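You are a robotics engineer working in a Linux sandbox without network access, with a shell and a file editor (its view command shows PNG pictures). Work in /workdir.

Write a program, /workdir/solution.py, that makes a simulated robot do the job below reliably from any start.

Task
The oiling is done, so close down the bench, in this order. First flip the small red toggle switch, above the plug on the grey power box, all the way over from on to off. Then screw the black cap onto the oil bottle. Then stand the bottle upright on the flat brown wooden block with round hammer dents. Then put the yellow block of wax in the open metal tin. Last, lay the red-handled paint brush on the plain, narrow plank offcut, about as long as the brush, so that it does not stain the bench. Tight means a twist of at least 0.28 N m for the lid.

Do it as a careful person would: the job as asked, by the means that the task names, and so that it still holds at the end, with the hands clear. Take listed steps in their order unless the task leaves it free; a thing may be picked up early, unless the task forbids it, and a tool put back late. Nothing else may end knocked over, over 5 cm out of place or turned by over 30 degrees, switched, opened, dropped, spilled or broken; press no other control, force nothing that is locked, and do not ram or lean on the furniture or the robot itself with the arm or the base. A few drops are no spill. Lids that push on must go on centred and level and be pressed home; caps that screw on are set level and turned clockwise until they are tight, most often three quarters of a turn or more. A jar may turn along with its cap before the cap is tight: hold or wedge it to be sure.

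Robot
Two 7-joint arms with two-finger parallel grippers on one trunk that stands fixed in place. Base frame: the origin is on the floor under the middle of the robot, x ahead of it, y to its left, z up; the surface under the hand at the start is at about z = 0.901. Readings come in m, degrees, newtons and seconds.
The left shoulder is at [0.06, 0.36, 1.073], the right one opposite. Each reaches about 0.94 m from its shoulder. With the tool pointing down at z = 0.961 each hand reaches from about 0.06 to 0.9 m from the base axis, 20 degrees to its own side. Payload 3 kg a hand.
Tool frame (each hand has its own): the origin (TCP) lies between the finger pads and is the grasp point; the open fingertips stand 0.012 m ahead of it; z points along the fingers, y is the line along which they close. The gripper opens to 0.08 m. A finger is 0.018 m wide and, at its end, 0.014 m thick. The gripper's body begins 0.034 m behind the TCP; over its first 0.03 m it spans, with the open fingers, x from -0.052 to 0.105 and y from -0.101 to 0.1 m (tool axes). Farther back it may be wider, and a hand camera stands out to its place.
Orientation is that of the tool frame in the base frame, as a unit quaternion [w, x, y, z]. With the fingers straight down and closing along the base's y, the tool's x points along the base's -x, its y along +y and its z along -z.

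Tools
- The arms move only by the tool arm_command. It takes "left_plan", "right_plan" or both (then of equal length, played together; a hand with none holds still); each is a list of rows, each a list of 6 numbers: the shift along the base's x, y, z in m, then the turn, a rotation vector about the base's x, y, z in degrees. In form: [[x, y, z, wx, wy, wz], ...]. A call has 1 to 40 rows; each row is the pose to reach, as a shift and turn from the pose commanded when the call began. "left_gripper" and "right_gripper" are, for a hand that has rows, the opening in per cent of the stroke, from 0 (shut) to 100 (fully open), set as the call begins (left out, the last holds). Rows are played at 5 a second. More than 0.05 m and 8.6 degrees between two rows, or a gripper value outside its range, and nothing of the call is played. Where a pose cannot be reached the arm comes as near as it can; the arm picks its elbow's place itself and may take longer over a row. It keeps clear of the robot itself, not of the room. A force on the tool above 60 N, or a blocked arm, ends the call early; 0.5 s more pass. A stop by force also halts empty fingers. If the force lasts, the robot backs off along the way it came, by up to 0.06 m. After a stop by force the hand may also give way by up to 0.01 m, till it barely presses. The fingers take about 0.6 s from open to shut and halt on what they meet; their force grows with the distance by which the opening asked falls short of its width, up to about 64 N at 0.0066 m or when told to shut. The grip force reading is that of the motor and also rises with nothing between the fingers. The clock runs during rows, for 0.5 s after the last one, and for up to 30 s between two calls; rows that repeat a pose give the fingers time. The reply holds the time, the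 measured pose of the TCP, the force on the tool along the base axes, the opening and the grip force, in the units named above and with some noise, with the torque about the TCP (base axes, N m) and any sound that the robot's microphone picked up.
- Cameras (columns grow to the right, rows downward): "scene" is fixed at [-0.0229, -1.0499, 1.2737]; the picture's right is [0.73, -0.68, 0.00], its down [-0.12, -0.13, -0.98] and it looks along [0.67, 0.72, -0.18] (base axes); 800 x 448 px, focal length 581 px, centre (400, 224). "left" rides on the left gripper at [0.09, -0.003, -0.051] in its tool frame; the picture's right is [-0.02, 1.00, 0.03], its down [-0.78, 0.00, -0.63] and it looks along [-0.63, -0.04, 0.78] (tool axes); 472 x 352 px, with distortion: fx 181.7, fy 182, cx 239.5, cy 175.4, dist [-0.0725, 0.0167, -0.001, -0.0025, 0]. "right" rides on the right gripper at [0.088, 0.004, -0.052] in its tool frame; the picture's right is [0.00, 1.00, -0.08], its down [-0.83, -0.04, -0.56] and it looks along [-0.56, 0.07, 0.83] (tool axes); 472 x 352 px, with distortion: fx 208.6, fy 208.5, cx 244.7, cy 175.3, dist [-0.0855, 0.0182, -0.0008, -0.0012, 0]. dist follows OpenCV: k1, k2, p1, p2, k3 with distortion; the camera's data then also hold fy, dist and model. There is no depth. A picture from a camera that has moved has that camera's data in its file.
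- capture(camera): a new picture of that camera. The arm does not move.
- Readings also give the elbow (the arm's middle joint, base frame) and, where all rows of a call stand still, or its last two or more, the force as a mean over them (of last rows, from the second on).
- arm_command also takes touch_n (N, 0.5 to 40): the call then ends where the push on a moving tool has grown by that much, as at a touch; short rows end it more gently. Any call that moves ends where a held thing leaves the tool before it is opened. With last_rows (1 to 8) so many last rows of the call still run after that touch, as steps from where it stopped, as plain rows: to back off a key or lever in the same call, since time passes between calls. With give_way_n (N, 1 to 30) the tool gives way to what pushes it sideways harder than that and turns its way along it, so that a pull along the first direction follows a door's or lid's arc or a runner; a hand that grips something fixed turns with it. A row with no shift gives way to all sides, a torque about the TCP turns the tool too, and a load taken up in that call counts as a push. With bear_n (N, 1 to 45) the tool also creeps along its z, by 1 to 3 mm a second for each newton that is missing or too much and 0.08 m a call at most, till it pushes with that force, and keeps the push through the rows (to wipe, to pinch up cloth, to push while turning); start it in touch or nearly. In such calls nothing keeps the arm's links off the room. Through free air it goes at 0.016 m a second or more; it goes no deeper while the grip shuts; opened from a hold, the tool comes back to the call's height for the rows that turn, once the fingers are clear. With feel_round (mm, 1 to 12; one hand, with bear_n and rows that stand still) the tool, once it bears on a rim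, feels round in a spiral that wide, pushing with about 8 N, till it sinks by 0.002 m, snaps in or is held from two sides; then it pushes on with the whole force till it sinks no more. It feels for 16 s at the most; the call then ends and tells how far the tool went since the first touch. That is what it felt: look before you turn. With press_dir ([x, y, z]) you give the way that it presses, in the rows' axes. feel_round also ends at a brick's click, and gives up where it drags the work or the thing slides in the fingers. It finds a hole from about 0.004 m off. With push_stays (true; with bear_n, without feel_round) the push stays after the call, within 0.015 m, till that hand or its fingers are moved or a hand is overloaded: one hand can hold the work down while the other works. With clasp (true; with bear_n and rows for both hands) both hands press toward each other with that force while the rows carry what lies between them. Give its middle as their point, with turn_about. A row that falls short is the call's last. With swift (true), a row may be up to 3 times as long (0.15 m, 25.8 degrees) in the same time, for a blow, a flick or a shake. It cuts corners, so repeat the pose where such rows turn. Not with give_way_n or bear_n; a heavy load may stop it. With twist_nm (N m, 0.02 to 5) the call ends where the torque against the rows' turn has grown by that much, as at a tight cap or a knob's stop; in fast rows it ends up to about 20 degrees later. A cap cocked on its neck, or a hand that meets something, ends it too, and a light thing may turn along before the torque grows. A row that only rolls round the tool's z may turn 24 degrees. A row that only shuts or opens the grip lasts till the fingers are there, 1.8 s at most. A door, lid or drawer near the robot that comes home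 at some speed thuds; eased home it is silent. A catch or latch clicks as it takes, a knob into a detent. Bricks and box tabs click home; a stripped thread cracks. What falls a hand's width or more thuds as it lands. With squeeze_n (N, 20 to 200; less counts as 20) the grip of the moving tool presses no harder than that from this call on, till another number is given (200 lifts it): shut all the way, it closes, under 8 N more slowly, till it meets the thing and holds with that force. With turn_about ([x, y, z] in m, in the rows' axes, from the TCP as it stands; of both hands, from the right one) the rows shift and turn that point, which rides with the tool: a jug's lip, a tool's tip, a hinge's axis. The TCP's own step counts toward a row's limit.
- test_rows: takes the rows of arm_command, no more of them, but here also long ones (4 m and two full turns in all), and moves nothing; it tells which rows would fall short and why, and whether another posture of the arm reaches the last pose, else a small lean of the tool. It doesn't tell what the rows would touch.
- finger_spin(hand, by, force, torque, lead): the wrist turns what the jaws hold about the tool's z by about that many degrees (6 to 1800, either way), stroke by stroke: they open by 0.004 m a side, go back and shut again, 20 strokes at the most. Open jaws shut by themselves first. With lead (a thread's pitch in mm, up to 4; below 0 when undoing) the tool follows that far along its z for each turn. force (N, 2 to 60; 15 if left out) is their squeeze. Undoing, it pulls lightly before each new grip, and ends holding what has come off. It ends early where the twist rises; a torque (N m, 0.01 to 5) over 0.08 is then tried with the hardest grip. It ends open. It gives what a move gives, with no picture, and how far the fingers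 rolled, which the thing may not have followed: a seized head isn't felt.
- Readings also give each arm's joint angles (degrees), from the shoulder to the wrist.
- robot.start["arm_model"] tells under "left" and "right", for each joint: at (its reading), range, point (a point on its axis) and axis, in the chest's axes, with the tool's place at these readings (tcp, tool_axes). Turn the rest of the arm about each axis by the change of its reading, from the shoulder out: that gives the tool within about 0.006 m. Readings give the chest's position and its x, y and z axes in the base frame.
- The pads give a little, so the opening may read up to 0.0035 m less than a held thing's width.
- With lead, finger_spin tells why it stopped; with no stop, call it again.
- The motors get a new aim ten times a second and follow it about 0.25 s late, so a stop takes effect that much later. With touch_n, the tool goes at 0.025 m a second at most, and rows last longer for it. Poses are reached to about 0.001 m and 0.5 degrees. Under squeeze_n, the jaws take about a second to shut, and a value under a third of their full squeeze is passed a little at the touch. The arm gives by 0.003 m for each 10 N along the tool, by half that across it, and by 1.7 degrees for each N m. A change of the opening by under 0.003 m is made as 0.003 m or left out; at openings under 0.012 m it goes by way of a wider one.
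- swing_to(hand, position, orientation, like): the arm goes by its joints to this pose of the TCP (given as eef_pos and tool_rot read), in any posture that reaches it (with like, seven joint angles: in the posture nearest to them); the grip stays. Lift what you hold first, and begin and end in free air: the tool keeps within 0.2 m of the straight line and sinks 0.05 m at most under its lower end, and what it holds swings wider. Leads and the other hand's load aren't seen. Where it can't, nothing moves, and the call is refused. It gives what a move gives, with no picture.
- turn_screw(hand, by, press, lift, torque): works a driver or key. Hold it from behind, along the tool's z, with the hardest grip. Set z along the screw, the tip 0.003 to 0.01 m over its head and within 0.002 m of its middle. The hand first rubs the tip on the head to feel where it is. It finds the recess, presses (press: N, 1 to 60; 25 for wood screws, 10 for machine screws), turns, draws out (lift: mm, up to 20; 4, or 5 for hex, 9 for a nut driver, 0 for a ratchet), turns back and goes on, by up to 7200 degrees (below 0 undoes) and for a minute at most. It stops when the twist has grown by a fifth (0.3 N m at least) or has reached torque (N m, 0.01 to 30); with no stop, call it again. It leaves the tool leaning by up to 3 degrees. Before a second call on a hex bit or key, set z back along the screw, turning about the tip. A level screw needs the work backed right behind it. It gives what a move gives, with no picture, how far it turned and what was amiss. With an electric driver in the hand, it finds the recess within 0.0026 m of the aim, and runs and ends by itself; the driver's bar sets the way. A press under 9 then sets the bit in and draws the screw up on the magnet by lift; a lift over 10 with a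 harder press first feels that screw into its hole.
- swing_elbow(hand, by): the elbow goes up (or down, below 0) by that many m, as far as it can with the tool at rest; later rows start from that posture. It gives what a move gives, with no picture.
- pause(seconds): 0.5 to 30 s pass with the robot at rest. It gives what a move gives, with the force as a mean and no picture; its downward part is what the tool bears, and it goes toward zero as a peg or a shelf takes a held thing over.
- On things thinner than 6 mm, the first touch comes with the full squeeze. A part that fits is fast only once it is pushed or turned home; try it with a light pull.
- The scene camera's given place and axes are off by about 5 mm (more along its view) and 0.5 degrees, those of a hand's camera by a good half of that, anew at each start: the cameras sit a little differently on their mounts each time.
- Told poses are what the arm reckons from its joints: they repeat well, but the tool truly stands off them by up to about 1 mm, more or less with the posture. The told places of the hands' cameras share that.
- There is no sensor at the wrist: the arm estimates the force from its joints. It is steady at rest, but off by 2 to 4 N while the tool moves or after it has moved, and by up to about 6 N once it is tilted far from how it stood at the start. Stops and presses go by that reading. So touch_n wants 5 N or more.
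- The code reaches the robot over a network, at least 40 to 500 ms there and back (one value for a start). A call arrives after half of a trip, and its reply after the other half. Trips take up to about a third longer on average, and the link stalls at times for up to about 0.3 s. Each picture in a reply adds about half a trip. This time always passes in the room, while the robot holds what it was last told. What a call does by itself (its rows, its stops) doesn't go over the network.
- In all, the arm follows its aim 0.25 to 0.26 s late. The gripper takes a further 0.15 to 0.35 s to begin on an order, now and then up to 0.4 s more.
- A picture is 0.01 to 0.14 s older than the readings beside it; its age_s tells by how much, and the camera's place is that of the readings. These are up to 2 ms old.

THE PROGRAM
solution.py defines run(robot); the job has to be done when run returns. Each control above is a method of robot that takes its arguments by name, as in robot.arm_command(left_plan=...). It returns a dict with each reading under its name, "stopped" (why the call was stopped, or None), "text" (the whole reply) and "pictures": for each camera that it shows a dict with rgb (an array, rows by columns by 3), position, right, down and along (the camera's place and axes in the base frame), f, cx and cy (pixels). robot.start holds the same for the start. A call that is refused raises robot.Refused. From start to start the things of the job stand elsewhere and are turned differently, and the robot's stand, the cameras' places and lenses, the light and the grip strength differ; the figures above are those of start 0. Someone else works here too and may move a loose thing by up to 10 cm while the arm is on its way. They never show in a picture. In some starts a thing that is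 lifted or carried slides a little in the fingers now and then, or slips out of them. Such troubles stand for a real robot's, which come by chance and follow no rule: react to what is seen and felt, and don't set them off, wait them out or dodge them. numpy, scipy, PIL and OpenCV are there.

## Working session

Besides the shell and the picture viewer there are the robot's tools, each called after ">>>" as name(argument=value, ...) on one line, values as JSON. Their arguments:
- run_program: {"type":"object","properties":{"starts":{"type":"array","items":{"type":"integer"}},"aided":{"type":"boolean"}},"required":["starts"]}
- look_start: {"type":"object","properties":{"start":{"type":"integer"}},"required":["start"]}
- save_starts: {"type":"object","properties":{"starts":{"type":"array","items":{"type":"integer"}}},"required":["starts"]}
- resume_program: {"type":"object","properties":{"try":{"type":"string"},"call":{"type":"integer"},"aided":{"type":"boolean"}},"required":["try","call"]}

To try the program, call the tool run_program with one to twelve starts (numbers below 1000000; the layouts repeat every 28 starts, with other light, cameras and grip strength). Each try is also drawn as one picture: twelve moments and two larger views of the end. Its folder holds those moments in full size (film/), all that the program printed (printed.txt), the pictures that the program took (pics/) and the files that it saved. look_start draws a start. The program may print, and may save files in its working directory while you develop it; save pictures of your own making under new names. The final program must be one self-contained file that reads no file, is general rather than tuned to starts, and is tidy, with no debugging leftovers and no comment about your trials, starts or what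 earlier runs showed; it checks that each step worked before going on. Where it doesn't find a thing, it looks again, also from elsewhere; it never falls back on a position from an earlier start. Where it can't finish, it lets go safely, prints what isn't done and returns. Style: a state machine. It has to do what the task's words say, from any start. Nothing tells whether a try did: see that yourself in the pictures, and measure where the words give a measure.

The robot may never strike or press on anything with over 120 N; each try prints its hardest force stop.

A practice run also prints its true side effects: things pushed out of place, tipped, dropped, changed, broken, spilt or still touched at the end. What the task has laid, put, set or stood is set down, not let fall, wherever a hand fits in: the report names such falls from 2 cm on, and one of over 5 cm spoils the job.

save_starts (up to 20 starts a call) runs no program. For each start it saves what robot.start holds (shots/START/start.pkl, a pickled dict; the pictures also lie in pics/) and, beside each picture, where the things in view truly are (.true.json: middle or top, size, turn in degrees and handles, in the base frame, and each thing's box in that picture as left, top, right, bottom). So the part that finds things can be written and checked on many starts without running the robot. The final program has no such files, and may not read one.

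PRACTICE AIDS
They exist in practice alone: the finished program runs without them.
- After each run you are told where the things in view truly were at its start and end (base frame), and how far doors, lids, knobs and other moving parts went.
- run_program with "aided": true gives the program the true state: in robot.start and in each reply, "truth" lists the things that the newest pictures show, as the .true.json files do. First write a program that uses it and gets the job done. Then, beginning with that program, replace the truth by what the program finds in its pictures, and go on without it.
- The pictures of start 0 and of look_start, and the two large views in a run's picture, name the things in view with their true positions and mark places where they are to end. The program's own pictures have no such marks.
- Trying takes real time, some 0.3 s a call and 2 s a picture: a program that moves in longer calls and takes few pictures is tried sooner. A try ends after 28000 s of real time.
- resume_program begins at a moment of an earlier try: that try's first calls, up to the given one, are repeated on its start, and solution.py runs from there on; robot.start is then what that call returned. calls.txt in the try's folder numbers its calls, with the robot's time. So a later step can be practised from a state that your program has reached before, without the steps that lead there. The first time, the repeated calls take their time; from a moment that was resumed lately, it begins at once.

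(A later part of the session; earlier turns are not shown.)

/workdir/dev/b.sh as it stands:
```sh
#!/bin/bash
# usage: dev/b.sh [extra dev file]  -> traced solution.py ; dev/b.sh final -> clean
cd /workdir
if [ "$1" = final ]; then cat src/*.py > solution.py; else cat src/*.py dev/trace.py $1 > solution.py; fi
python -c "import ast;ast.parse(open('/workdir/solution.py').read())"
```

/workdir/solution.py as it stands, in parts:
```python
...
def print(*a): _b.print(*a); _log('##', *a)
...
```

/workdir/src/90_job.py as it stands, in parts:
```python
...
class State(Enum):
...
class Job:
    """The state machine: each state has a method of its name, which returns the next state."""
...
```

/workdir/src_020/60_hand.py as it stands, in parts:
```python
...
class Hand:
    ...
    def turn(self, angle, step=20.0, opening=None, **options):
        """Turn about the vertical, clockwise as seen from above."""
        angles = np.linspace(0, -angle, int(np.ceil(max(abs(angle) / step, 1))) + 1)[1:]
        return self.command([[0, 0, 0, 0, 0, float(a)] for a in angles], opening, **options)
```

```bash
cd /workdir && cat src/90_job.py; cat dev/trace.py
```

```text
# ----------------------------------------------------------------------------------- the job

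LEVER_ON = rot([0, LEVER_THROW, 0])
SWIPE = -0.046 * LEVER_ON[:, 2]
TIGHT = 0.28                # N m, as the task asks
TWIST_DOUBT = 0.22          # N m, by which a reading of the twist may be off
PITCH, STROKE = 0.0028, 100
HANG = 0.055                # how high the bottle is lifted for the second hand to hold it
PRESS_DEPTH = 0.008         # aiming this much too low presses with about 20 N


class State(Enum):
    SURVEY = auto()
    SWITCH_OFF = auto()
    SEAT_CAP = auto()
    TIGHTEN_CAP = auto()
    STAND_BOTTLE = auto()
    STOW_WAX = auto()
    LAY_BRUSH = auto()
    RECOVER = auto()
    WITHDRAW = auto()
    END = auto()


STEPS = {State.SWITCH_OFF: "flip the switch to off",
         State.SEAT_CAP: "put the cap on the bottle",
         State.TIGHTEN_CAP: "screw the cap tight",
         State.STAND_BOTTLE: "stand the bottle on the block",
         State.STOW_WAX: "put the wax in the tin",
         State.LAY_BRUSH: "lay the brush on the offcut"}
ATTEMPTS = 6


class Job:
    """The state machine: each state has a method of its name, which returns the next state."""

    def __init__(self, robot):
        readings = dict(robot.start)
        left, right = self.hands = [Hand(robot, readings, side) for side in ("left", "right")]
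        left.other, right.other = right, left
        self.bench = Bench(robot, self.hands)
        self.handling = Handling(self.bench)
        self.todo = list(STEPS)
        self.setbacks = 0

    def run(self):
        state = State.SURVEY
        while state is not State.END:
            try:
                state = getattr(self, state.name.lower())()
            except (Setback, self.bench.robot.Refused) as trouble:
                print(f"{state.name}: {trouble}")
                state = self.after_setback()
        print("Not done: " + "; ".join(STEPS[step] for step in self.todo) if self.todo else "All done.")

    def after_setback(self):
        """Each step gets its attempts, and after them so does getting the hands clear."""
        self.setbacks += 1
        if self.setbacks < ATTEMPTS and self.todo:
            return State.RECOVER
        return State.WITHDRAW if self.setbacks < 2 * ATTEMPTS else State.END

    def next_step(self):
        return self.todo[0] if self.todo else State.WITHDRAW

    def step_done(self):
        self.todo.pop(0)
        self.setbacks = 0
        return self.next_step()

    def survey(self):
        names = {"power box", "beam", "charger"} - set(self.bench.things)
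        for step, errand in ((State.SEAT_CAP, CAP), (State.STAND_BOTTLE, BOTTLE),
                             (State.STOW_WAX, WAX), (State.LAY_BRUSH, BRUSH)):
            if step in self.todo:
                names |= {errand.thing, errand.goal}
        shapes = SHAPES if State.SEAT_CAP in self.todo else {**SHAPES, "bottle": CAPPED_BOTTLE}
        self.bench.survey({name: shape for name, shape in shapes.items() if name in names})
        return self.next_step()

    def switch_off(self):
        """Swipe across the lever's tip, so that the fingers run out freely when it snaps over."""
        reach = self.handling.home_in("power box", self.switch_reaches)
        hand, box = reach.hand, self.bench.things["power box"]
        if hand.feel(reach.position):
            hand.shift(0.004 * unit(reach.lead))
        hand.shift(box.axes @ SWIPE, step=0.002, touch_n=40)
        hand.check(hand.move(at_height(reach.hover[0], hand.pose[0][2] + 0.002), step=0.015))
        hand.check(hand.move(*reach.hover))
        views = [self.bench.snap(hand)]
        if refine(replace(box, shape=SWITCHED_OFF), views).score <= refine(box, views).score:
            raise Setback("the switch is still on")
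        return self.step_done()

    def switch_reaches(self):
        """The shut fingers just over the outer end of the lever, with room for the swipe."""
        bench, reaches, options = self.bench, [], []
        box, solids = bench.things["power box"], bench.solids()
        edge = box.point(LEVER_HEIGHT * UP + LEVER_ON @ [0.007 - LEVER_LENGTH, 0, 0.011])
        for aside, tilt in itertools.product((0, -12, 12, -24, 24), (48, 58, 68, 78)):
            axes = tool_axes(box.yaw + aside, tilt)
            reaches.append(Reach(edge - axes @ [0.009, 0, FINGERTIP], axes, box.axes @ [-0.048, 0, 0.014],
                                 abs(aside) / 20 + abs(tilt - 68) / 20))
        for hand in self.hands:
            for reach in hand.feasible(reaches, solids, bench.clutter, 0):
                end, _ = hand.model.inverse(reach.position + box.axes @ SWIPE, reach.axes, reach.posture, 20)
                if hand.clearance(end, solids + bench.clutter, 0)[0] > ARM_MARGIN:
                    options.append(reach)
        return cheapest_first(options)

    def seat_cap(self):
        handling = self.handling
        handling.pick_up(CAP)
        if self.cap_is_upside_down(handling.carrier):
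            handling.turn_over(CAP)
            handling.pick_up(CAP)
        hand, seat = handling.carrier, handling.carry(CAP).position[2]
        over_neck, slide = self.sight_neck(hand)
        self.tap_onto_neck(hand, at_height(over_neck, seat + slide))
        if slide:
            hand.grip(2 * CAP_RADIUS + CAP.slack)
            hand.move(at_height(hand.pose[0], seat))
        hand.grip(0, squeeze_n=BOTTLE.squeeze)
        turned = 0
        while turned < 290:
            turned += self.stroke(hand)
        self.lift_by_cap(hand)
        return self.step_done()

    def cap_is_upside_down(self, hand):
        """Its hollow looks far darker than its wall; its top does not."""
        view, cap = self.bench.snap(hand), hand.held
        near = heading((view.position - cap.position) @ cap.axes)
        wall = [CAP_RADIUS * towards(near + angle) + CAP_HEIGHT / 2 * UP for angle in range(-40, 41, 5)]
        top, side = (np.median(view.sample(view.rgb, view.project(cap.point(points))))
                     for points in (ring(0.006, CAP_HEIGHT), wall))
        return top < 0.3 * side

    def lift_by_cap(self, hand):
        """The thread has caught if the bottle comes up with the cap."""
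        standing = replace(self.bench.things["bottle"], position=at_height(hand.pose[0], self.bench.height))
        capped = replace(standing, shape=CAPPED_BOTTLE)
        cap, hand.load = hand.load, Load("bottle", capped, hand.load.grasp.between(capped, hand.pose))
        hand.check(hand.shift(HANG * UP, step=0.015))
        if refine(standing, [self.bench.snap(hand)]).score > standing.shape.least:
            hand.load = cap
            raise Setback("the cap's thread has not caught")
        self.bench.things["bottle"] = capped
        del self.bench.things["cap"]

    def sight_neck(self, hand):
        """Where the tool has the cap over the neck, and how far the cap has slid down.

        The neck is seen from opposite sides, so that the errors of the two looks cancel."""
        first = self.bench.things["bottle"].position
        clockwise = hand.room_to_turn(True) > hand.room_to_turn(False)
        hand.check(hand.turn(min(hand.room_to_turn(clockwise), 170) * (1 if clockwise else -1)))
        views, cap = [self.bench.snap(hand)], hand.held
        if not self.bench.locate("bottle", views):
            raise Setback("the bottle is not under the cap")
        second = self.bench.things["bottle"].position
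        if norm(first - second) > 0.009:
            raise Setback("the bottle has moved")
        slide = (cap.position - refine(cap, views, shifts=(2,)).position)[2]
        return (first + second) / 2 + hand.pose[0] - cap.position, slide * (slide > 0.003)

    @staticmethod
    def tap_onto_neck(hand, seat):
        """Let the cap down, each time at the likeliest spot not yet tried, until it slips on."""
        spots = seat + lattice(*[np.linspace(-0.005, 0.005, 26)] * 2, [0])
        chances, axes = np.exp(-(norm(spots - seat) / 0.002) ** 2), tool_axes(heading(-hand.pose[1][:, 0]))
        for _ in range(50):
            spot = spots[chances.argmax()]
            above = seat[2] + BOTTLE_HEIGHT - CAP_SEAT + 0.0055
            hand.play([(at_height(point, above), axes) for point in (hand.pose[0], spot)])
            hand.feel(spot, beyond=0.004)
            if hand.pose[0][2] < seat[2] + 0.005:
                return
            chances *= 1 - 0.95 * np.exp(-(norm((spots - hand.pose[0])[:, :2]) / 0.0008) ** 2)
        raise Setback("the cap does not go on the neck")

    def stroke(self, hand):
        """Turn the cap, pressing the bottle on the bench, and grip anew; returns the angle turned."""
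        angle = max(min(STROKE, hand.room_to_turn(True)), 0)
        rows = [[0, 0, -PRESS_DEPTH, 0, 0, -float(a)] for a in np.linspace(0, angle, 14)]
        hand.command(rows[:1] + rows + [[0, 0, -PITCH * angle / 360, 0, 0, -angle]])
        self.regrip(hand, STROKE)
        return angle

    @staticmethod
    def regrip(hand, angle):
        hand.grip(2 * CAP_RADIUS + CAP.slack)
        hand.turn(-min(angle, hand.room_to_turn(False)))
        hand.grip(0, squeeze_n=BOTTLE.squeeze)
        hand.check_load()

    def tighten_cap(self):
        if not self.handling.carrier:
            self.handling.pick_up(replace(BOTTLE, grasps=partial(bottle_grasps, tilts=(0,))))
        hand = self.handling.carrier
        holder, reach = hand.other, self.bring_second_hand(hand)
        try:
            holder.check(holder.move(reach.position, step=0.015))
            holder.grip(0, squeeze_n=BOTTLE.squeeze)
            if abs(holder.opening - 2 * BOTTLE_RADIUS) > 0.008:
                raise Setback("the second hand did not get hold of the bottle")
            self.twist_home(hand)
        finally:
            holder.grip(FULL_OPENING)
            holder.move(*reach.hover)
        return self.step_done()

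    def twist_home(self, hand):
        """Turn the cap to its stop, then bit by bit until both wrists feel the twist."""
        slack = np.clip(hand.twist - hand.other.twist, 0, 0.2)
        for _ in range(12):
            if hand.room_to_turn(True) < 40:
                self.regrip(hand, STROKE)
            if hand.turn(min(60, hand.room_to_turn(True) - 10), 2, twist_nm=TIGHT)["stopped"]:
                for _ in range(8):
                    hand.turn(0.7)
                    if (hand.twist - hand.other.twist - slack) / 2 > TIGHT + TWIST_DOUBT:
                        hand.turn(-1.5)
                        return
        raise Setback("the cap does not get tight")

    def bring_second_hand(self, hand):
        """Take the other hand beside the hanging bottle, bringing the bottle nearer if need be."""
        holder, bench = hand.other, self.bench
        for _ in range(5):
            body, reaches = hand.held.point(0.082 * UP), []
            for aside, tilt in itertools.product(range(-45, 46, 15), (70, 80)):
                yaw = heading(body - holder.model.shoulder) + aside
                reaches.append(Reach(body - 0.004 * towards(yaw), tool_axes(yaw, tilt),
                                     0.01 * UP - 0.06 * towards(yaw), (80 - tilt) / 10))
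            reaches = holder.feasible(reaches, bench.solids(), bench.clutter, FULL_OPENING)
            if reaches and reaches[0].cost < 2.5:
                break
            nearer = hand.pose[0] + 0.015 * UP + 0.06 * unit(at_height(MIDWAY - hand.pose[0], 0))
            self.handling.travel([Reach(nearer, hand.pose[1], np.zeros(3), 0, hand, hand.joints, hand.opening)])
        return self.handling.travel(reaches)

    def stand_bottle(self):
        return self.deliver(BOTTLE)

    def stow_wax(self):
        return self.deliver(WAX)

    def lay_brush(self):
        return self.deliver(BRUSH)

    def deliver(self, errand):
        handling = self.handling
        hand = handling.carrier
        if hand and not handling.drops(hand, errand, hand.load.grasp):
            handling.put_back(hand)
        if not handling.carrier:
            if errand is WAX and self.has_arrived(errand):
                return self.step_done()
            handling.pick_up(errand)
        hand = handling.carrier
        handling.set_down(errand)
        hand.rise(0.05)
        handling.inspect(hand, errand.thing)
        if not self.has_arrived(errand):
            raise Setback(f"the {errand.thing} is not in its place")
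        return self.step_done()

    def has_arrived(self, errand):
        thing, goal = self.bench.things[errand.thing], self.bench.things[errand.goal]
        askew = errand is BRUSH and abs(wrap(thing.yaw - goal.yaw, 180)) > 8
        return norm((thing.position - goal.position)[:2]) < 0.018 and not askew

    def recover(self):
        self.clear_hands()
        return State.SURVEY

    def withdraw(self):
        self.clear_hands()
        return State.END

    def clear_hands(self):
        if self.handling.carrier:
            self.handling.carrier.rise(0.05)
            self.handling.put_back(self.handling.carrier)
        hemmed_in = [hand for hand in self.hands if not self.handling.park(hand)]
        if not all(map(self.handling.park, hemmed_in)):
            raise Setback("an arm has no free way out")


def run(robot):
    Job(robot).run()


# ======== dev tracing (not part of the final file)
import pickle as _pickle, sys as _sys, time as _time, traceback as _tb, builtins as _b
_plain_run = run; np.set_printoptions(suppress=True)
class _Proxy:
    def __init__(s, robot):
        s._r = robot; s.start = robot.start; s.Refused = robot.Refused; s.n = 0; s.rd = dict(robot.start); s.T = {}; s.pics = []
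    def __getattr__(s, name):
        f = getattr(s._r, name)
        def call(**a):
            fr = _sys._getframe(1); st = []
            while fr:
                if fr.f_code.co_name not in ('call','command','play','run','<module>','<listcomp>','w','_w','_dropping','try_travel') and fr.f_globals is globals(): st.append(fr.f_code.co_name)
                fr = fr.f_back
            try: r = f(**a)
            except s.Refused as e: print('refused', name, '<'.join(st[:3]), str(e)[:150]); raise
            s.n += 1
            for t in r.get('truth', []):
                o = s.T.get(t['name'])
                if t['name'] not in ('wood chip','oak peg'): s.T[t['name']] = t
            if name == 'capture':
                p = dict(r['pictures'][a['camera']]); p.update(cam=a['camera'], tag='survey' if 'survey' in st else '<'.join(st), truth=dict(s.T), n=s.n, readings={k: v for k, v in s.rd.items() if k not in ('pictures','truth','text')}); s.pics.append(p)
                if 'sweep' not in st: _log('%d snap#%d %s %s' % (s.n, len(s.pics)-1, a['camera'][0], '<'.join(st[1:])))
                return r
            s.rd.update(r)
            if getattr(s, 'job', None) and s.job.bench.height:
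                B = s.job.bench
                for H in B.hands:
                    if H.side+'_plan' in a or a.get('hand') == H.side:
                        gap = H.arm_clearance(np.array(s.rd[H.side+'_joint angles']), B.solids() + B.clutter)[0]
                        if gap < 0.02: print('arm gap %.3f call %d %s' % (gap, s.n, '<'.join(st[:3])))
            if r['stopped'] and ('blocked' in r['stopped'] or 'its limit' in r['stopped']): print('call %d %s: %s' % (s.n, '<'.join(st[:3]), r['stopped'][:150]))
            if 'sweep' in st and not r['stopped']: return r
            for h in ('left','right'):
                if h+'_plan' in a or a.get('hand') == h or name == 'pause':
                    o = {k: round(v, 2) if isinstance(v, float) else v for k, v in a.items() if not k.endswith('_plan') and k not in ('position','orientation','like','hand','seconds')}
                    g = s.rd; F = lambda v, d: ','.join('%.*f' % (d, x) for x in v)
                    _log('%d t%.0f %s %s n%d p%s o%.1f F%s Mz%.2f q%s %s %s %s' % (s.n, g['t'], h[0], '<'.join(st[:3]), len(a.get(h+'_plan', [])), F(np.array(g[h+'_eef_pos'])*1e3, 1), 1e3*g[h+'_opening'], F(g[h+'_ft_force'], 0), g[h+'_moment'][2], F(g[h+'_joint angles'], 0) if 'go' in st or 'swing' in st else '', str(o)[1:-1].replace("'", '').replace(h+'_', ''), 'STOP '+r['stopped'].split('): ')[-1][:48] if r['stopped'] else '', 'HEARD %s' % r['heard'] if r.get('heard') else ''))
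            return r
        return call
def _log(*a): _b.print(*a, file=_logf); _logf.flush()
def print(*a): _b.print(*a); _log('##', *a)
_TN = {'cap':'lid','bottle':'linseed oil bottle','tin':'open tin','brush':'paint brush','wax':'beeswax block','block':'striking block','offcut':'wood offcut'}
def _d(t): return '%s yaw%.0f s%.2f' % (np.round(t.position*1e3, 1), t.yaw, t.score)
def _after(cls, name, g):
    f = getattr(cls, name); static = isinstance(cls.__dict__[name], staticmethod)
    def _w(*a, **k):
        r = f(*a, **k); g(r, *a); return r
    setattr(cls, name, staticmethod(_w) if static else _w)
def run(robot):
    global _logf, _P
    _logf = open('log.txt', 'w'); _P = P = _Proxy(robot); keep = []
    tru = lambda n: (lambda t: ' true %s yaw%s' % (np.round(np.array(t['centre'])*1e3, 1), t.get('yaw')) if t else '')(P.T.get(_TN.get(n)))
    def state(b): keep.append(dict(pic=len(P.pics)-1, height=b.height, mounts={h.side: h.mount.copy() for h in b.hands}, things={n: (t.position, t.axes, t.scale) for n, t in b.things.items()}, held={h.load.name: (h.held.position, h.held.axes) for h in b.hands if h.load}))
    _after(Bench, 'locate', lambda r, b, n, *a: (state(b), _log('   locate', n, r, _d(b.things[n]), tru(n))))
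    _after(Bench, 'survey', lambda r, b, *a: (state(b), _log('   survey z %.4f' % b.height, '; '.join(n+' '+_d(t) for n, t in b.things.items()))))
    def yel(r, b, views):
        if 'wax' in b.handled and 'tin' in b.things:
            mouth = b.things['tin'].point(np.vstack([ring(r, TIN_HEIGHT) for r in (0.012, 0.022, 0.03)]))
            _log('   yellow', r, np.round([np.mean(v.sample(v.colours['yellow']*v.clear, v.project(mouth))) for v in views], 2))
    _after(Bench, 'wax_in_tin', yel); _after(Hand, 'go', lambda r, h, way, *a: r or print('fell short', h.side, len(way), np.round(way[-1][1][-1][0]-h.pose[0], 3), h.joints))
    _after(Handling, 'follow_slide', lambda r, *a: _log('   grasp', np.round(a[-2].load.grasp.position*1e3, 1), np.round(rotvec(a[-2].load.grasp.axes @ FINGERS_DOWN), 1), 'held', _d(a[-2].held), tru(a[-2].load.name)))
    global refine
    _rf = refine
    def refine(g, *a, **k):
        r = _rf(g, *a, **k); who = _sys._getframe(1).f_code.co_name
        if who not in ('<genexpr>', 'search', 'locate'): _log('   refine', who, _d(r))
        return r
    try: P.job = Job(P); P.job.run()
    except Exception: print(_tb.format_exc())
    _log('END', [(n, P.T[n]['tilt'], P.T[n]['foot_top_z']) for n in ('beeswax block', 'open tin', 'lid', 'linseed oil bottle') if n in P.T])
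    _log('cpu %.0f' % _time.process_time())
    for p in P.pics: p['rgb'] = cv2.imencode('.png', np.asarray(p['rgb']))[1]
    _pickle.dump(P.pics, open('pics.pkl', 'wb')); _pickle.dump(keep, open('states.pkl', 'wb'))
```

```bash
cd /workdir && dev/b.sh final && python -m pyflakes solution.py 2>&1 | head; python -m pycodestyle --max-line-length=110 solution.py 2>&1 | head -40; awk 'length>110{print FILENAME":"FNR": "length}' src/*.py; python - <<'E'
import ast,re
s=open('/workdir/solution.py').read()
t=ast.parse(s)
names=set()
for n in ast.walk(t):
    if isinstance(n,(ast.FunctionDef,ast.ClassDef)): names.add(n.name)
for n in t.body:
    if isinstance(n,ast.Assign):
        for x in ast.walk(n.targets[0]):
            if isinstance(x,ast.Name): names.add(x.id)
    if isinstance(n,(ast.Import,ast.ImportFrom)):
        for a in n.names: names.add(a.asname or a.name)
for n in sorted(names):
    if len(re.findall(r'\b'+n+r'\b',s))<2: print('unused?',n)
# unused args / locals
for f in ast.walk(t):
    if isinstance(f,ast.FunctionDef):
        loads={x.id for x in ast.walk(f) if isinstance(x,ast.Name) and isinstance(x.ctx,ast.Load)}
        stores={x.id for x in ast.walk(f) if isinstance(x,ast.Name) and isinstance(x.ctx,ast.Store)}|{a.arg for a in f.args.args}
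        u=stores-loads-{'_','self'}
        if u: print(f.name,u)
E
for f in src/*.py; do echo $f; tail -c 60 $f | od -c | tail -3; done
```

```text
python3.13: No module named pyflakes
python3.13: No module named pycodestyle
src/80_handling.py:33: 111
src/80_handling.py:296: 115
src/80_handling.py:343: 112
src/90_job.py:240: 112
unused? lay_brush
unused? recover
unused? seat_cap
unused? stand_bottle
unused? stow_wax
unused? switch_off
unused? tighten_cap
unused? withdraw
cap_grasps {'cap'}
bottle_grasps {'bottle'}
brush_grasps {'brush'}
src/10_geometry.py
0000040   i   d   e   s       w   h   a   t       t   o       t   r   y
0000060       n   e   x   t   .   "   "   "  \n  \n  \n
0000074
src/20_arm.py
0000040       f   o   r       _   ,       r   a   d   i   u   s       i
0000060   n       l   i   n   k   s   ]   ]  \n  \n  \n
0000074
src/30_views.py
0000040   +       v   a   l   u   e   s   [   -   1   ]       *       s
0000060   p   r   e   a   d   [   -   1   ]  \n  \n  \n
0000074
src/40_shapes.py
0000040   b   o   t   t   l   e   _   s   h   a   p   e   (   c   a   p
0000060   p   e   d   =   T   r   u   e   )  \n  \n  \n
0000074
src/50_find.py
0000040   n   s   )       f   o   r       g   u   e   s   s       i   n
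0000060       g   u   e   s   s   e   s   ]  \n  \n  \n
0000074
src/60_hand.py
0000040   l   e   s   ]   ,       o   p   e   n   i   n   g   ,       *
0000060   *   o   p   t   i   o   n   s   )  \n  \n  \n
0000074
src/70_bench.py
0000040   )       >       0   .   1   2       f   o   r       v   i   e
0000060   w       i   n       v   i   e   w   s   )  \n
0000074
src/80_handling.py
0000040   u   t       t   h   e       {   l   o   a   d   .   n   a   m
0000060   e   }       d   o   w   n   "   )  \n  \n  \n
0000074
src/90_job.py
0000040   o   b   o   t   )   :  \n                   J   o   b   (   r
0000060   o   b   o   t   )   .   r   u   n   (   )  \n
0000074
```

```bash
cd /workdir && for s in 17 18 19; do echo == $s; cat runs/025_start$s/printed.txt | head -20; dev/lg.sh 025_start$s 'no free way' 8 1 | cut -c1-220; done; cat dev/x_move.py; cat dev/lg.sh
```

```text
== 17
LAY_BRUSH: there is no free way to the work
All done.
128 snap#41 r seize<pick_up<deliver<lay_brush
 locate brush False [ 530.3 -578.6 898.5] yaw-47 s0.36 true [ 603. -513. 908.] yaw-47.0
129 t240 r go<inspect<home_in n3 p569.7,-488.3,1013.5 o44.7 F0,-1,-1 Mz0.14 q-17,0,3,127,0,53,33  
130 snap#42 r seize<pick_up<deliver<lay_brush
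 locate brush False [ 530.3 -578.6 898.5] yaw-47 s0.36 true [ 603. -513. 908.] yaw-47.0
131 t242 r go<inspect<home_in n5 p438.1,-612.4,1012.5 o44.7 F0,0,-1 Mz0.09 q-29,-12,-4,141,-1,51,13  
132 snap#43 r seize<pick_up<deliver<lay_brush
 locate brush True [ 610.9 -520. 898.5] yaw-44 s0.29 true [ 603. -513. 908.] yaw-47.0
## LAY_BRUSH: there is no free way to the work
133 t246 r go<park<clear_hands n10 p366.7,-798.7,1338.0 o79.7 F-0,-0,-2 Mz0.10 q-33,1,-22,78,1,101,-55  
== 18
STOW_WAX: there is no free way to the work
All done.
99 snap#32 r seize<pick_up<deliver<stow_wax
 locate wax False [ 532.1 -393. 894.6] yaw65 s0.32 true [ 535. -427. 906.] yaw-115.0
100 t201 r go<inspect<home_in n3 p622.2,-412.0,1015.7 o62.1 F0,-2,2 Mz0.06 q-3,13,5,110,-24,72,-52  
101 snap#33 r seize<pick_up<deliver<stow_wax
 locate wax False [ 532.1 -393. 894.6] yaw65 s0.32 true [ 535. -427. 906.] yaw-115.0
102 t204 r go<inspect<home_in n5 p460.3,-333.4,1015.5 o62.1 F-1,-3,2 Mz0.03 q2,-13,10,140,-19,69,-44  
103 snap#34 r seize<pick_up<deliver<stow_wax
 locate wax True [ 534.7 -426.2 894.6] yaw66 s0.30 true [ 535. -427. 906.] yaw-115.0
## STOW_WAX: there is no free way to the work
104 t209 r go<park<clear_hands n15 p366.1,-797.6,1339.1 o80.1 F0,0,-0 Mz0.26 q-26,1,-30,78,1,102,-56  
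== 19
LAY_BRUSH: there is no free way to the work
All done.
135 snap#41 r seize<pick_up<deliver<lay_brush
 locate brush False [ 520.2 -547.1 904.8] yaw-48 s0.41 true [ 564. -538. 913.] yaw-47.0
136 t212 r go<inspect<home_in n3 p534.8,-428.6,1018.6 o52.2 F1,0,-1 Mz-0.05 q-14,-8,6,136,1,52,38  
137 snap#42 r seize<pick_up<deliver<lay_brush
 locate brush False [ 520.2 -547.1 904.8] yaw-48 s0.41 true [ 564. -538. 913.] yaw-47.0
138 t215 r go<inspect<home_in n5 p401.5,-550.0,1019.3 o52.2 F2,-0,-0 Mz0.09 q-26,-24,-3,151,-2,52,20  
139 snap#43 r seize<pick_up<deliver<lay_brush
 locate brush True [ 564.6 -536.9 904.8] yaw-47 s0.40 true [ 564. -538. 913.] yaw-47.0
## LAY_BRUSH: there is no free way to the work
140 t218 r go<park<clear_hands n11 p367.8,-797.7,1339.1 o79.9 F1,0,-2 Mz0.07 q-28,1,-27,78,0,101,-55  

# dev: after the first survey every loose thing is believed to be 3 to 10 cm from where it is, one at a time
_done = set(); _g = []
def _shove(bench, n):
    if n in _done: return
    _done.add(n)
    if not _g: _g.append(np.random.default_rng(int(np.asarray(bench.robot.start['pictures']['left']['rgb']).sum())))
    t = bench.things[n]
    for _ in range(200):
        w = _g[0].uniform(0.03, 0.1) * towards(_g[0].uniform(0, 360))
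        if min(s.distance(t.outline + w).min() for s in bench.solids(n)) > 0.012:
            t.position = t.position + w; _log('## SHOVE', n, np.round(w * 1e3)); return
_pu, _ca = Handling.pick_up, Handling.carry
def _w(self, e): _shove(self.bench, e.thing); return _pu(self, e)
Handling.pick_up = _w
def _w(self, e): _shove(self.bench, e.goal); return _ca(self, e)
Handling.carry = _w
#!/bin/bash
# usage: dev/lg.sh RUN from to  (line numbers) or dev/lg.sh RUN pattern before after
f=$(ls -d /workdir/runs/$1)/log.txt
if [[ $2 =~ ^[0-9]+$ ]]; then sed -n "$2,$3p" $f; else grep -m${5:-1} -B${3:-6} -A${4:-0} -- "$2" $f; fi | sed 's/STOP the force.*/STOP/; s/STOP the torque.*/STOPT/; s/touch_n: 7.0//; s/  */ /g; s/gripper: [0-9.]*//; s/<travel<home_in//; s/inspect<home_in<//' | cut -c1-170
```

```bash
cd /workdir && cat > dev/x_undo.py <<'E'

# dev: after tightening, measure the twist that is needed to undo the cap, then stop
_th = Job.twist_home
class _Stop(BaseException): pass
def _w(self, hand):
    _th(self, hand)
    out = [(hand.twist, hand.other.twist)]
    for _ in range(22):
        hand.turn(-0.7); out.append((hand.twist, hand.other.twist))
    out = np.array(out)
    print('undo capper', np.round(out[:, 0], 2).tolist()); print('undo holder', np.round(out[:, 1], 2).tolist())
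    _th(self, hand)
    self.todo[:] = [State.TIGHTEN_CAP, State.STAND_BOTTLE]
Job.twist_home = _w
E
dev/b.sh dev/x_undo.py
```

```text
(no output)
```

>>> run_program(starts=[1,5,9,14,20,26], aided=true)

```text
start 1: the program ran to its end; ended at 168 s after 107 calls; force stops 0; side effects: none; picture: runs/026_start1/film.png
truly, at the start (base frame, m): power switch middle [0.834, -0.733, 1.108], turned to 24.9 degrees (shut -25.0, open 25.0); linseed oil bottle middle [0.524, -0.282, 0.986], turned 20.0 degrees; striking block middle [0.695, -0.167, 0.914], turned 139.0 degrees; beeswax block middle [0.608, -0.384, 0.914], turned 161.0 degrees; open tin middle [0.881, -0.457, 0.933], turned 38.0 degrees; paint brush middle [0.652, -0.617, 0.91], turned -42.0 degrees; wood offcut middle [0.528, -0.124, 0.918], turned 52.0 degrees
truly, at the end (base frame, m): power switch middle [0.834, -0.733, 1.095], turned to -25.0 degrees (shut -25.0, open 25.0); linseed oil bottle middle [0.698, -0.166, 1.01], turned -11.0 degrees; striking block middle [0.695, -0.167, 0.914], turned 139.0 degrees; beeswax block middle [0.608, -0.384, 0.914], turned 161.0 degrees; open tin middle [0.881, -0.457, 0.933], turned 38.0 degrees; paint brush middle [0.652, -0.617, 0.91], turned -42.0 degrees; wood offcut middle [0.528, -0.124, 0.918], turned 52.0 degrees
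truly, parts that move: power switch turns from -25 (shut) to 25 (open) degrees: 24.9 at the start, -25 to 24.9 on the way, -25 at the end; vice jaw slides from -70 (shut) to 49 (open) mm: -0 at the start, -0 to -0 on the way, -0 at the end; bolt drawer slides from 0 (shut) to 330 (open) mm: 0 at the start, 0 to 0 on the way, 0 at the end; vice handle turns from 0 (shut) to 360 (open) degrees: -0 at the start, -0 to -0 on the way, -0 at the end; second timber screw slides from 0 (shut) to 35 (open) mm: 0 at the start, 0 to 0 on the way, 0 at the end
undo capper [0.44, -0.06, -0.18, -0.15, -0.19, -0.16, -0.13, -0.1, -0.08, -0.07, -0.13, -0.15, -0.15, -0.14, -0.13, -0.07, -0.02, -0.1, -0.14, -0.12, -0.1, -0.12, -0.13]
undo holder [-0.68, -0.29, -0.25, -0.26, -0.25, -0.26, -0.25, -0.25, -0.26, -0.26, -0.26, -0.28, -0.27, -0.26, -0.27, -0.26, -0.29, -0.27, -0.27, -0.29, -0.29, -0.3, -0.29]
All done.

start 5: the program ran to its end; ended at 145 s after 84 calls; force stops 11, the hardest at 102 N; side effects: oil bottle is still touched; oil bottle/cap is still touched; picture: runs/026_start5/film.png
truly, at the start (base frame, m): power switch middle [0.899, -0.506, 1.106], turned to 24.9 degrees (shut -25.0, open 25.0); linseed oil bottle middle [0.752, -0.067, 0.983], turned -149.0 degrees; striking block middle [0.668, 0.085, 0.912], turned 33.0 degrees; beeswax block middle [0.685, -0.232, 0.911], turned 24.0 degrees; open tin middle [0.931, -0.197, 0.93], turned 85.0 degrees; paint brush middle [0.728, -0.422, 0.908], turned -37.0 degrees; wood offcut middle [0.511, -0.019, 0.915], turned -64.0 degrees; lid middle [0.532, -0.21, 0.907], turned -34.0 degrees
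truly, at the end (base frame, m): power switch middle [0.899, -0.506, 1.093], turned to -25.0 degrees (shut -25.0, open 25.0); linseed oil bottle middle [0.555, -0.2, 0.986], turned 164.0 degrees; striking block middle [0.668, 0.085, 0.912], turned 33.0 degrees; beeswax block middle [0.685, -0.232, 0.911], turned 24.0 degrees; open tin middle [0.931, -0.197, 0.93], turned 85.0 degrees; paint brush middle [0.728, -0.422, 0.908], turned -37.0 degrees; wood offcut middle [0.511, -0.019, 0.915], turned -64.0 degrees; lid middle [0.538, -0.208, 1.064], turned -166.0 degrees; wood chip middle [0.791, -0.169, 0.902], turned 141.0 degrees; battery charger middle [0.803, -0.319, 0.926], turned -41.0 degrees; vice jaw middle [0.621, -0.47, 0.833], slid to -0.0 (shut -0.07, open 0.049); oak peg middle [0.905, -0.06, 0.911], turned -130.0 degrees; battery charger cord middle [0.877, -0.458, 0.92]
truly, parts that move: power switch turns from -25 (shut) to 25 (open) degrees: 24.9 at the start, -25 to 24.9 on the way, -25 at the end; vice jaw slides from -70 (shut) to 49 (open) mm: -0 at the start, -0 to -0 on the way, -0 at the end; vice handle turns from 0 (shut) to 360 (open) degrees: -0 at the start, -0 to -0 on the way, -0 at the end; square lock nut turns from 0 (shut) to 180 (open) degrees: 180 at the start, 180 to 180 on the way, 180 at the end; bolt drawer slides from 0 (shut) to 330 (open) mm: 0 at the start, 0 to 0 on the way, 0 at the end; second timber screw slides from 0 (shut) to 35 (open) mm: 0 at the start, 0 to 0 on the way, 0 at the end
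 from after the stop); the commanded pose is now the measured one
call 74 go<put_back<clear_hands: stopped in row 4 (right hand): the force on the tool passed its limit at 83 N (the readings are from after the stop); the commanded pose is now the me
WITHDRAW: the right arm was stopped: stopped in row 4 (right hand): the force on the tool passed its limit at 83 N (the readings are from after the stop); the commanded pose is now the measured one
call 76 go<put_back<clear_hands: stopped in row 4 (right hand): the force on the tool passed its limit at 84 N (the readings are from after the stop); the commanded pose is now the me
WITHDRAW: the right arm was stopped: stopped in row 4 (right hand): the force on the tool passed its limit at 84 N (the readings are from after the stop); the commanded pose is now the measured one
call 78 go<put_back<clear_hands: stopped in row 3 (right hand): the force on the tool passed its limit at 62 N (the readings are from after the stop); the commanded pose is now the me
WITHDRAW: the right arm was stopped: stopped in row 3 (right hand): the force on the tool passed its limit at 62 N (the readings are from after the stop); the commanded pose is now the measured one
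call 80 go<put_back<clear_hands: stopped in row 4 (right hand): the force on the tool passed its limit at 102 N (the readings are from after the stop); the commanded pose is now the m
WITHDRAW: the right arm was stopped: stopped in row 4 (right hand): the force on the tool passed its limit at 102 N (the readings are from after the stop); the commanded pose is now the measured one
call 82 go<put_back<clear_hands: stopped in row 3 (right hand): the force on the tool passed its limit at 65 N (the readings are from after the stop); the commanded pose is now the me
WITHDRAW: the right arm was stopped: stopped in row 3 (right hand): the force on the tool passed its limit at 65 N (the readings are from after the stop); the commanded pose is now the measured one
call 84 go<put_back<clear_hands: stopped in row 4 (right hand): the force on the tool passed its limit at 90 N (the readings are from after the stop); the commanded pose is now the me
WITHDRAW: the right arm was stopped: stopped in row 4 (right hand): the force on the tool passed its limit at 90 N (the readings are from after the stop); the commanded pose is now the measured one
Not done: put the cap on the bottle; screw the cap tight; stand the bottle on the block; put the wax in the tin; lay the brush on the offcut

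start 9: the program ran to its end; ended at 162 s after 104 calls; force stops 0; side effects: none; picture: runs/026_start9/film.png
truly, at the start (base frame, m): power switch middle [0.819, -0.682, 1.102], turned to 24.9 degrees (shut -25.0, open 25.0); linseed oil bottle middle [0.636, -0.263, 0.979], turned 175.0 degrees; striking block middle [0.739, -0.151, 0.909], turned -159.0 degrees; beeswax block middle [0.592, -0.45, 0.907], turned 38.0 degrees; open tin middle [0.851, -0.337, 0.926], turned 60.0 degrees; paint brush middle [0.676, -0.622, 0.904], turned -51.0 degrees; wood offcut middle [0.471, -0.181, 0.912], turned -171.0 degrees; lid middle [0.529, -0.419, 0.903], turned -91.0 degrees
truly, at the end (base frame, m): power switch middle [0.819, -0.682, 1.089], turned to -25.0 degrees (shut -25.0, open 25.0); linseed oil bottle middle [0.737, -0.153, 1.006], turned 145.0 degrees; striking block middle [0.739, -0.151, 0.909], turned -159.0 degrees; beeswax block middle [0.592, -0.45, 0.907], turned 38.0 degrees; open tin middle [0.851, -0.337, 0.926], turned 60.0 degrees; paint brush middle [0.676, -0.622, 0.904], turned -51.0 degrees; wood offcut middle [0.471, -0.181, 0.912], turned -171.0 degrees
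truly, parts that move: power switch turns from -25 (shut) to 25 (open) degrees: 24.9 at the start, -25 to 24.9 on the way, -25 at the end; vice jaw slides from -70 (shut) to 49 (open) mm: -0 at the start, -0 to -0 on the way, -0 at the end; square lock nut turns from 0 (shut) to 180 (open) degrees: 180 at the start, 180 to 180 on the way, 180 at the end; vice handle turns from 0 (shut) to 360 (open) degrees: -0 at the start, -0 to -0 on the way, -0 at the end; bolt drawer slides from 0 (shut) to 330 (open) mm: 0 at the start, 0 to 0 on the way, 0 at the end; second timber screw slides from 0 (shut) to 35 (open) mm: 0 at the start, 0 to 0 on the way, 0 at the end; first timber screw slides from 0 (shut) to 35 (open) mm: 0 at the start, 0 to 0 on the way, 0 at the end
undo capper [0.23, 0.03, 0.06, 0.04, -0.07, -0.01, 0.01, 0.08, -0.06, -0.14, -0.08, -0.13, -0.04, -0.01, 0.01, 0.03, -0.05, -0.07, -0.03, -0.05, -0.15, -0.15, -0.13]
undo holder [-0.68, -0.43, -0.44, -0.44, -0.42, -0.44, -0.45, -0.42, -0.44, -0.42, -0.43, -0.45, -0.43, -0.46, -0.42, -0.43, -0.44, -0.44, -0.44, -0.46, -0.45, -0.45, -0.45]
All done.

start 14: the program ran to its end; ended at 246 s after 158 calls; force stops 0; side effects: none; picture: runs/026_start14/film.png
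truly, at the start (base frame, m): power switch middle [0.851, -0.524, 1.109], turned to 24.9 degrees (shut -25.0, open 25.0); linseed oil bottle middle [0.623, -0.158, 0.987], turned 25.0 degrees; striking block middle [0.669, 0.064, 0.916], turned -92.0 degrees; beeswax block middle [0.657, -0.266, 0.915], turned -131.0 degrees; open tin middle [0.858, -0.242, 0.934], turned 155.0 degrees; paint brush middle [0.654, -0.42, 0.911], turned -45.0 degrees; wood offcut middle [0.451, -0.016, 0.92], turned 154.0 degrees
truly, at the end (base frame, m): power switch middle [0.851, -0.524, 1.096], turned to -25.0 degrees (shut -25.0, open 25.0); linseed oil bottle middle [0.67, 0.063, 1.013], turned -33.0 degrees; striking block middle [0.669, 0.064, 0.916], turned -92.0 degrees; beeswax block middle [0.657, -0.266, 0.915], turned -131.0 degrees; open tin middle [0.858, -0.242, 0.934], turned 155.0 degrees; paint brush middle [0.654, -0.42, 0.911], turned -45.0 degrees; wood offcut middle [0.451, -0.016, 0.92], turned 154.0 degrees
truly, parts that move: power switch turns from -25 (shut) to 25 (open) degrees: 24.9 at the start, -25 to 24.9 on the way, -25 at the end; vice jaw slides from -70 (shut) to 49 (open) mm: -0 at the start, -0 to -0 on the way, -0 at the end; vice handle turns from 0 (shut) to 360 (open) degrees: -0 at the start, -0 to -0 on the way, -0 at the end; bolt drawer slides from 0 (shut) to 330 (open) mm: 0 at the start, 0 to 0 on the way, 0 at the end; second timber screw slides from 0 (shut) to 35 (open) mm: 0 at the start, 0 to 0 on the way, 0 at the end
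undo capper [0.38, -0.01, -0.33, -0.68, -0.52, -0.72, -0.75, -0.55, -0.57, -0.6, -0.62, -0.59, -0.58, -0.51, -0.59, -0.59, -0.53, -0.49, -0.49, -0.49, -0.58, -0.61, -0.49]
undo holder [-0.42, -0.01, 0.22, 0.52, 0.52, 0.54, 0.53, 0.54, 0.54, 0.54, 0.54, 0.54, 0.5, 0.5, 0.49, 0.48, 0.46, 0.46, 0.44, 0.43, 0.47, 0.47, 0.45]
All done.

start 20: the program ran to its end; ended at 164 s after 102 calls; force stops 0; side effects: none; picture: runs/026_start20/film.png
truly, at the start (base frame, m): power switch middle [0.791, -0.603, 1.114], turned to 24.9 degrees (shut -25.0, open 25.0); linseed oil bottle middle [0.642, -0.241, 0.992], turned 80.0 degrees; striking block middle [0.659, 0.028, 0.921], turned -49.0 degrees; beeswax block middle [0.464, -0.24, 0.92], turned -52.0 degrees; open tin middle [0.835, -0.316, 0.939], turned 49.0 degrees; paint brush middle [0.651, -0.533, 0.916], turned -43.0 degrees; wood offcut middle [0.377, -0.115, 0.926], turned -160.0 degrees; lid middle [0.541, -0.294, 0.916], turned -12.0 degrees; vice jaw middle [0.519, -0.54, 0.841], slid to -0.0 (shut -0.07, open 0.049)
truly, at the end (base frame, m): power switch middle [0.791, -0.603, 1.102], turned to -25.0 degrees (shut -25.0, open 25.0); linseed oil bottle middle [0.658, 0.028, 1.017], turned 50.0 degrees; striking block middle [0.659, 0.028, 0.921], turned -49.0 degrees; beeswax block middle [0.464, -0.24, 0.92], turned -52.0 degrees; open tin middle [0.835, -0.316, 0.939], turned 49.0 degrees; paint brush middle [0.651, -0.533, 0.916], turned -43.0 degrees; wood offcut middle [0.377, -0.115, 0.926], turned -160.0 degrees
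truly, parts that move: power switch turns from -25 (shut) to 25 (open) degrees: 24.9 at the start, -25 to 24.9 on the way, -25 at the end; vice jaw slides from -70 (shut) to 49 (open) mm: -0 at the start, -0 to -0 on the way, -0 at the end; vice handle turns from 0 (shut) to 360 (open) degrees: -0 at the start, -0 to -0 on the way, -0 at the end; square lock nut turns from 0 (shut) to 180 (open) degrees: 180 at the start, 180 to 180 on the way, 180 at the end; second timber screw slides from 0 (shut) to 35 (open) mm: 0 at the start, 0 to 0 on the way, 0 at the end
undo capper [0.32, 0.01, -0.1, -0.11, -0.19, -0.09, -0.06, -0.09, -0.02, -0.03, -0.19, -0.16, -0.21, -0.12, -0.18, -0.2, -0.16, -0.06, -0.07, -0.11, -0.15, -0.06, -0.06]
undo holder [-0.68, -0.33, -0.28, -0.28, -0.3, -0.28, -0.3, -0.3, -0.29, -0.28, -0.29, -0.3, -0.3, -0.28, -0.31, -0.3, -0.31, -0.3, -0.3, -0.33, -0.31, -0.3, -0.32]
All done.

start 26: the program ran to its end; ended at 200 s after 133 calls; force stops 0; side effects: none; picture: runs/026_start26/film.png
truly, at the start (base frame, m): power switch middle [0.808, -0.638, 1.106], turned to 24.9 degrees (shut -25.0, open 25.0); linseed oil bottle middle [0.678, -0.323, 0.983], turned -143.0 degrees; striking block middle [0.736, -0.067, 0.911], turned 81.0 degrees; beeswax block middle [0.521, -0.247, 0.911], turned 62.0 degrees; open tin middle [0.852, -0.301, 0.93], turned -65.0 degrees; paint brush middle [0.618, -0.51, 0.908], turned -40.0 degrees; wood offcut middle [0.497, -0.123, 0.917], turned 61.0 degrees; lid middle [0.552, -0.361, 0.907], turned -100.0 degrees; vice jaw middle [0.538, -0.564, 0.833], slid to -0.0 (shut -0.07, open 0.049)
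truly, at the end (base frame, m): power switch middle [0.808, -0.638, 1.093], turned to -25.0 degrees (shut -25.0, open 25.0); linseed oil bottle middle [0.736, -0.068, 1.007], turned -172.0 degrees; striking block middle [0.736, -0.067, 0.911], turned 81.0 degrees; beeswax block middle [0.521, -0.247, 0.911], turned 62.0 degrees; open tin middle [0.852, -0.301, 0.93], turned -65.0 degrees; paint brush middle [0.618, -0.51, 0.908], turned -40.0 degrees; wood offcut middle [0.497, -0.123, 0.917], turned 61.0 degrees
truly, parts that move: power switch turns from -25 (shut) to 25 (open) degrees: 24.9 at the start, -25 to 24.9 on the way, -25 at the end; vice jaw slides from -70 (shut) to 49 (open) mm: -0 at the start, -0 to -0 on the way, -0 at the end; vice handle turns from 0 (shut) to 360 (open) degrees: -0 at the start, -0 to -0 on the way, -0 at the end; square lock nut turns from 0 (shut) to 180 (open) degrees: 180 at the start, 180 to 180 on the way, 180 at the end; bolt drawer slides from 0 (shut) to 330 (open) mm: 0 at the start, 0 to 0 on the way, 0 at the end; second timber screw slides from 0 (shut) to 35 (open) mm: 0 at the start, 0 to 0 on the way, 0 at the end
undo capper [0.75, 0.34, 0.06, 0.06, 0.05, 0.05, 0.05, 0.06, 0.09, 0.06, 0.04, 0.0, -0.06, 0.03, 0.01, -0.01, -0.1, -0.05, 0.01, -0.02, -0.11, -0.02, -0.03]
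undo holder [-0.31, 0.03, 0.31, 0.37, 0.37, 0.37, 0.37, 0.37, 0.37, 0.38, 0.37, 0.37, 0.36, 0.36, 0.36, 0.36, 0.37, 0.37, 0.36, 0.36, 0.36, 0.37, 0.37]
All done.
```

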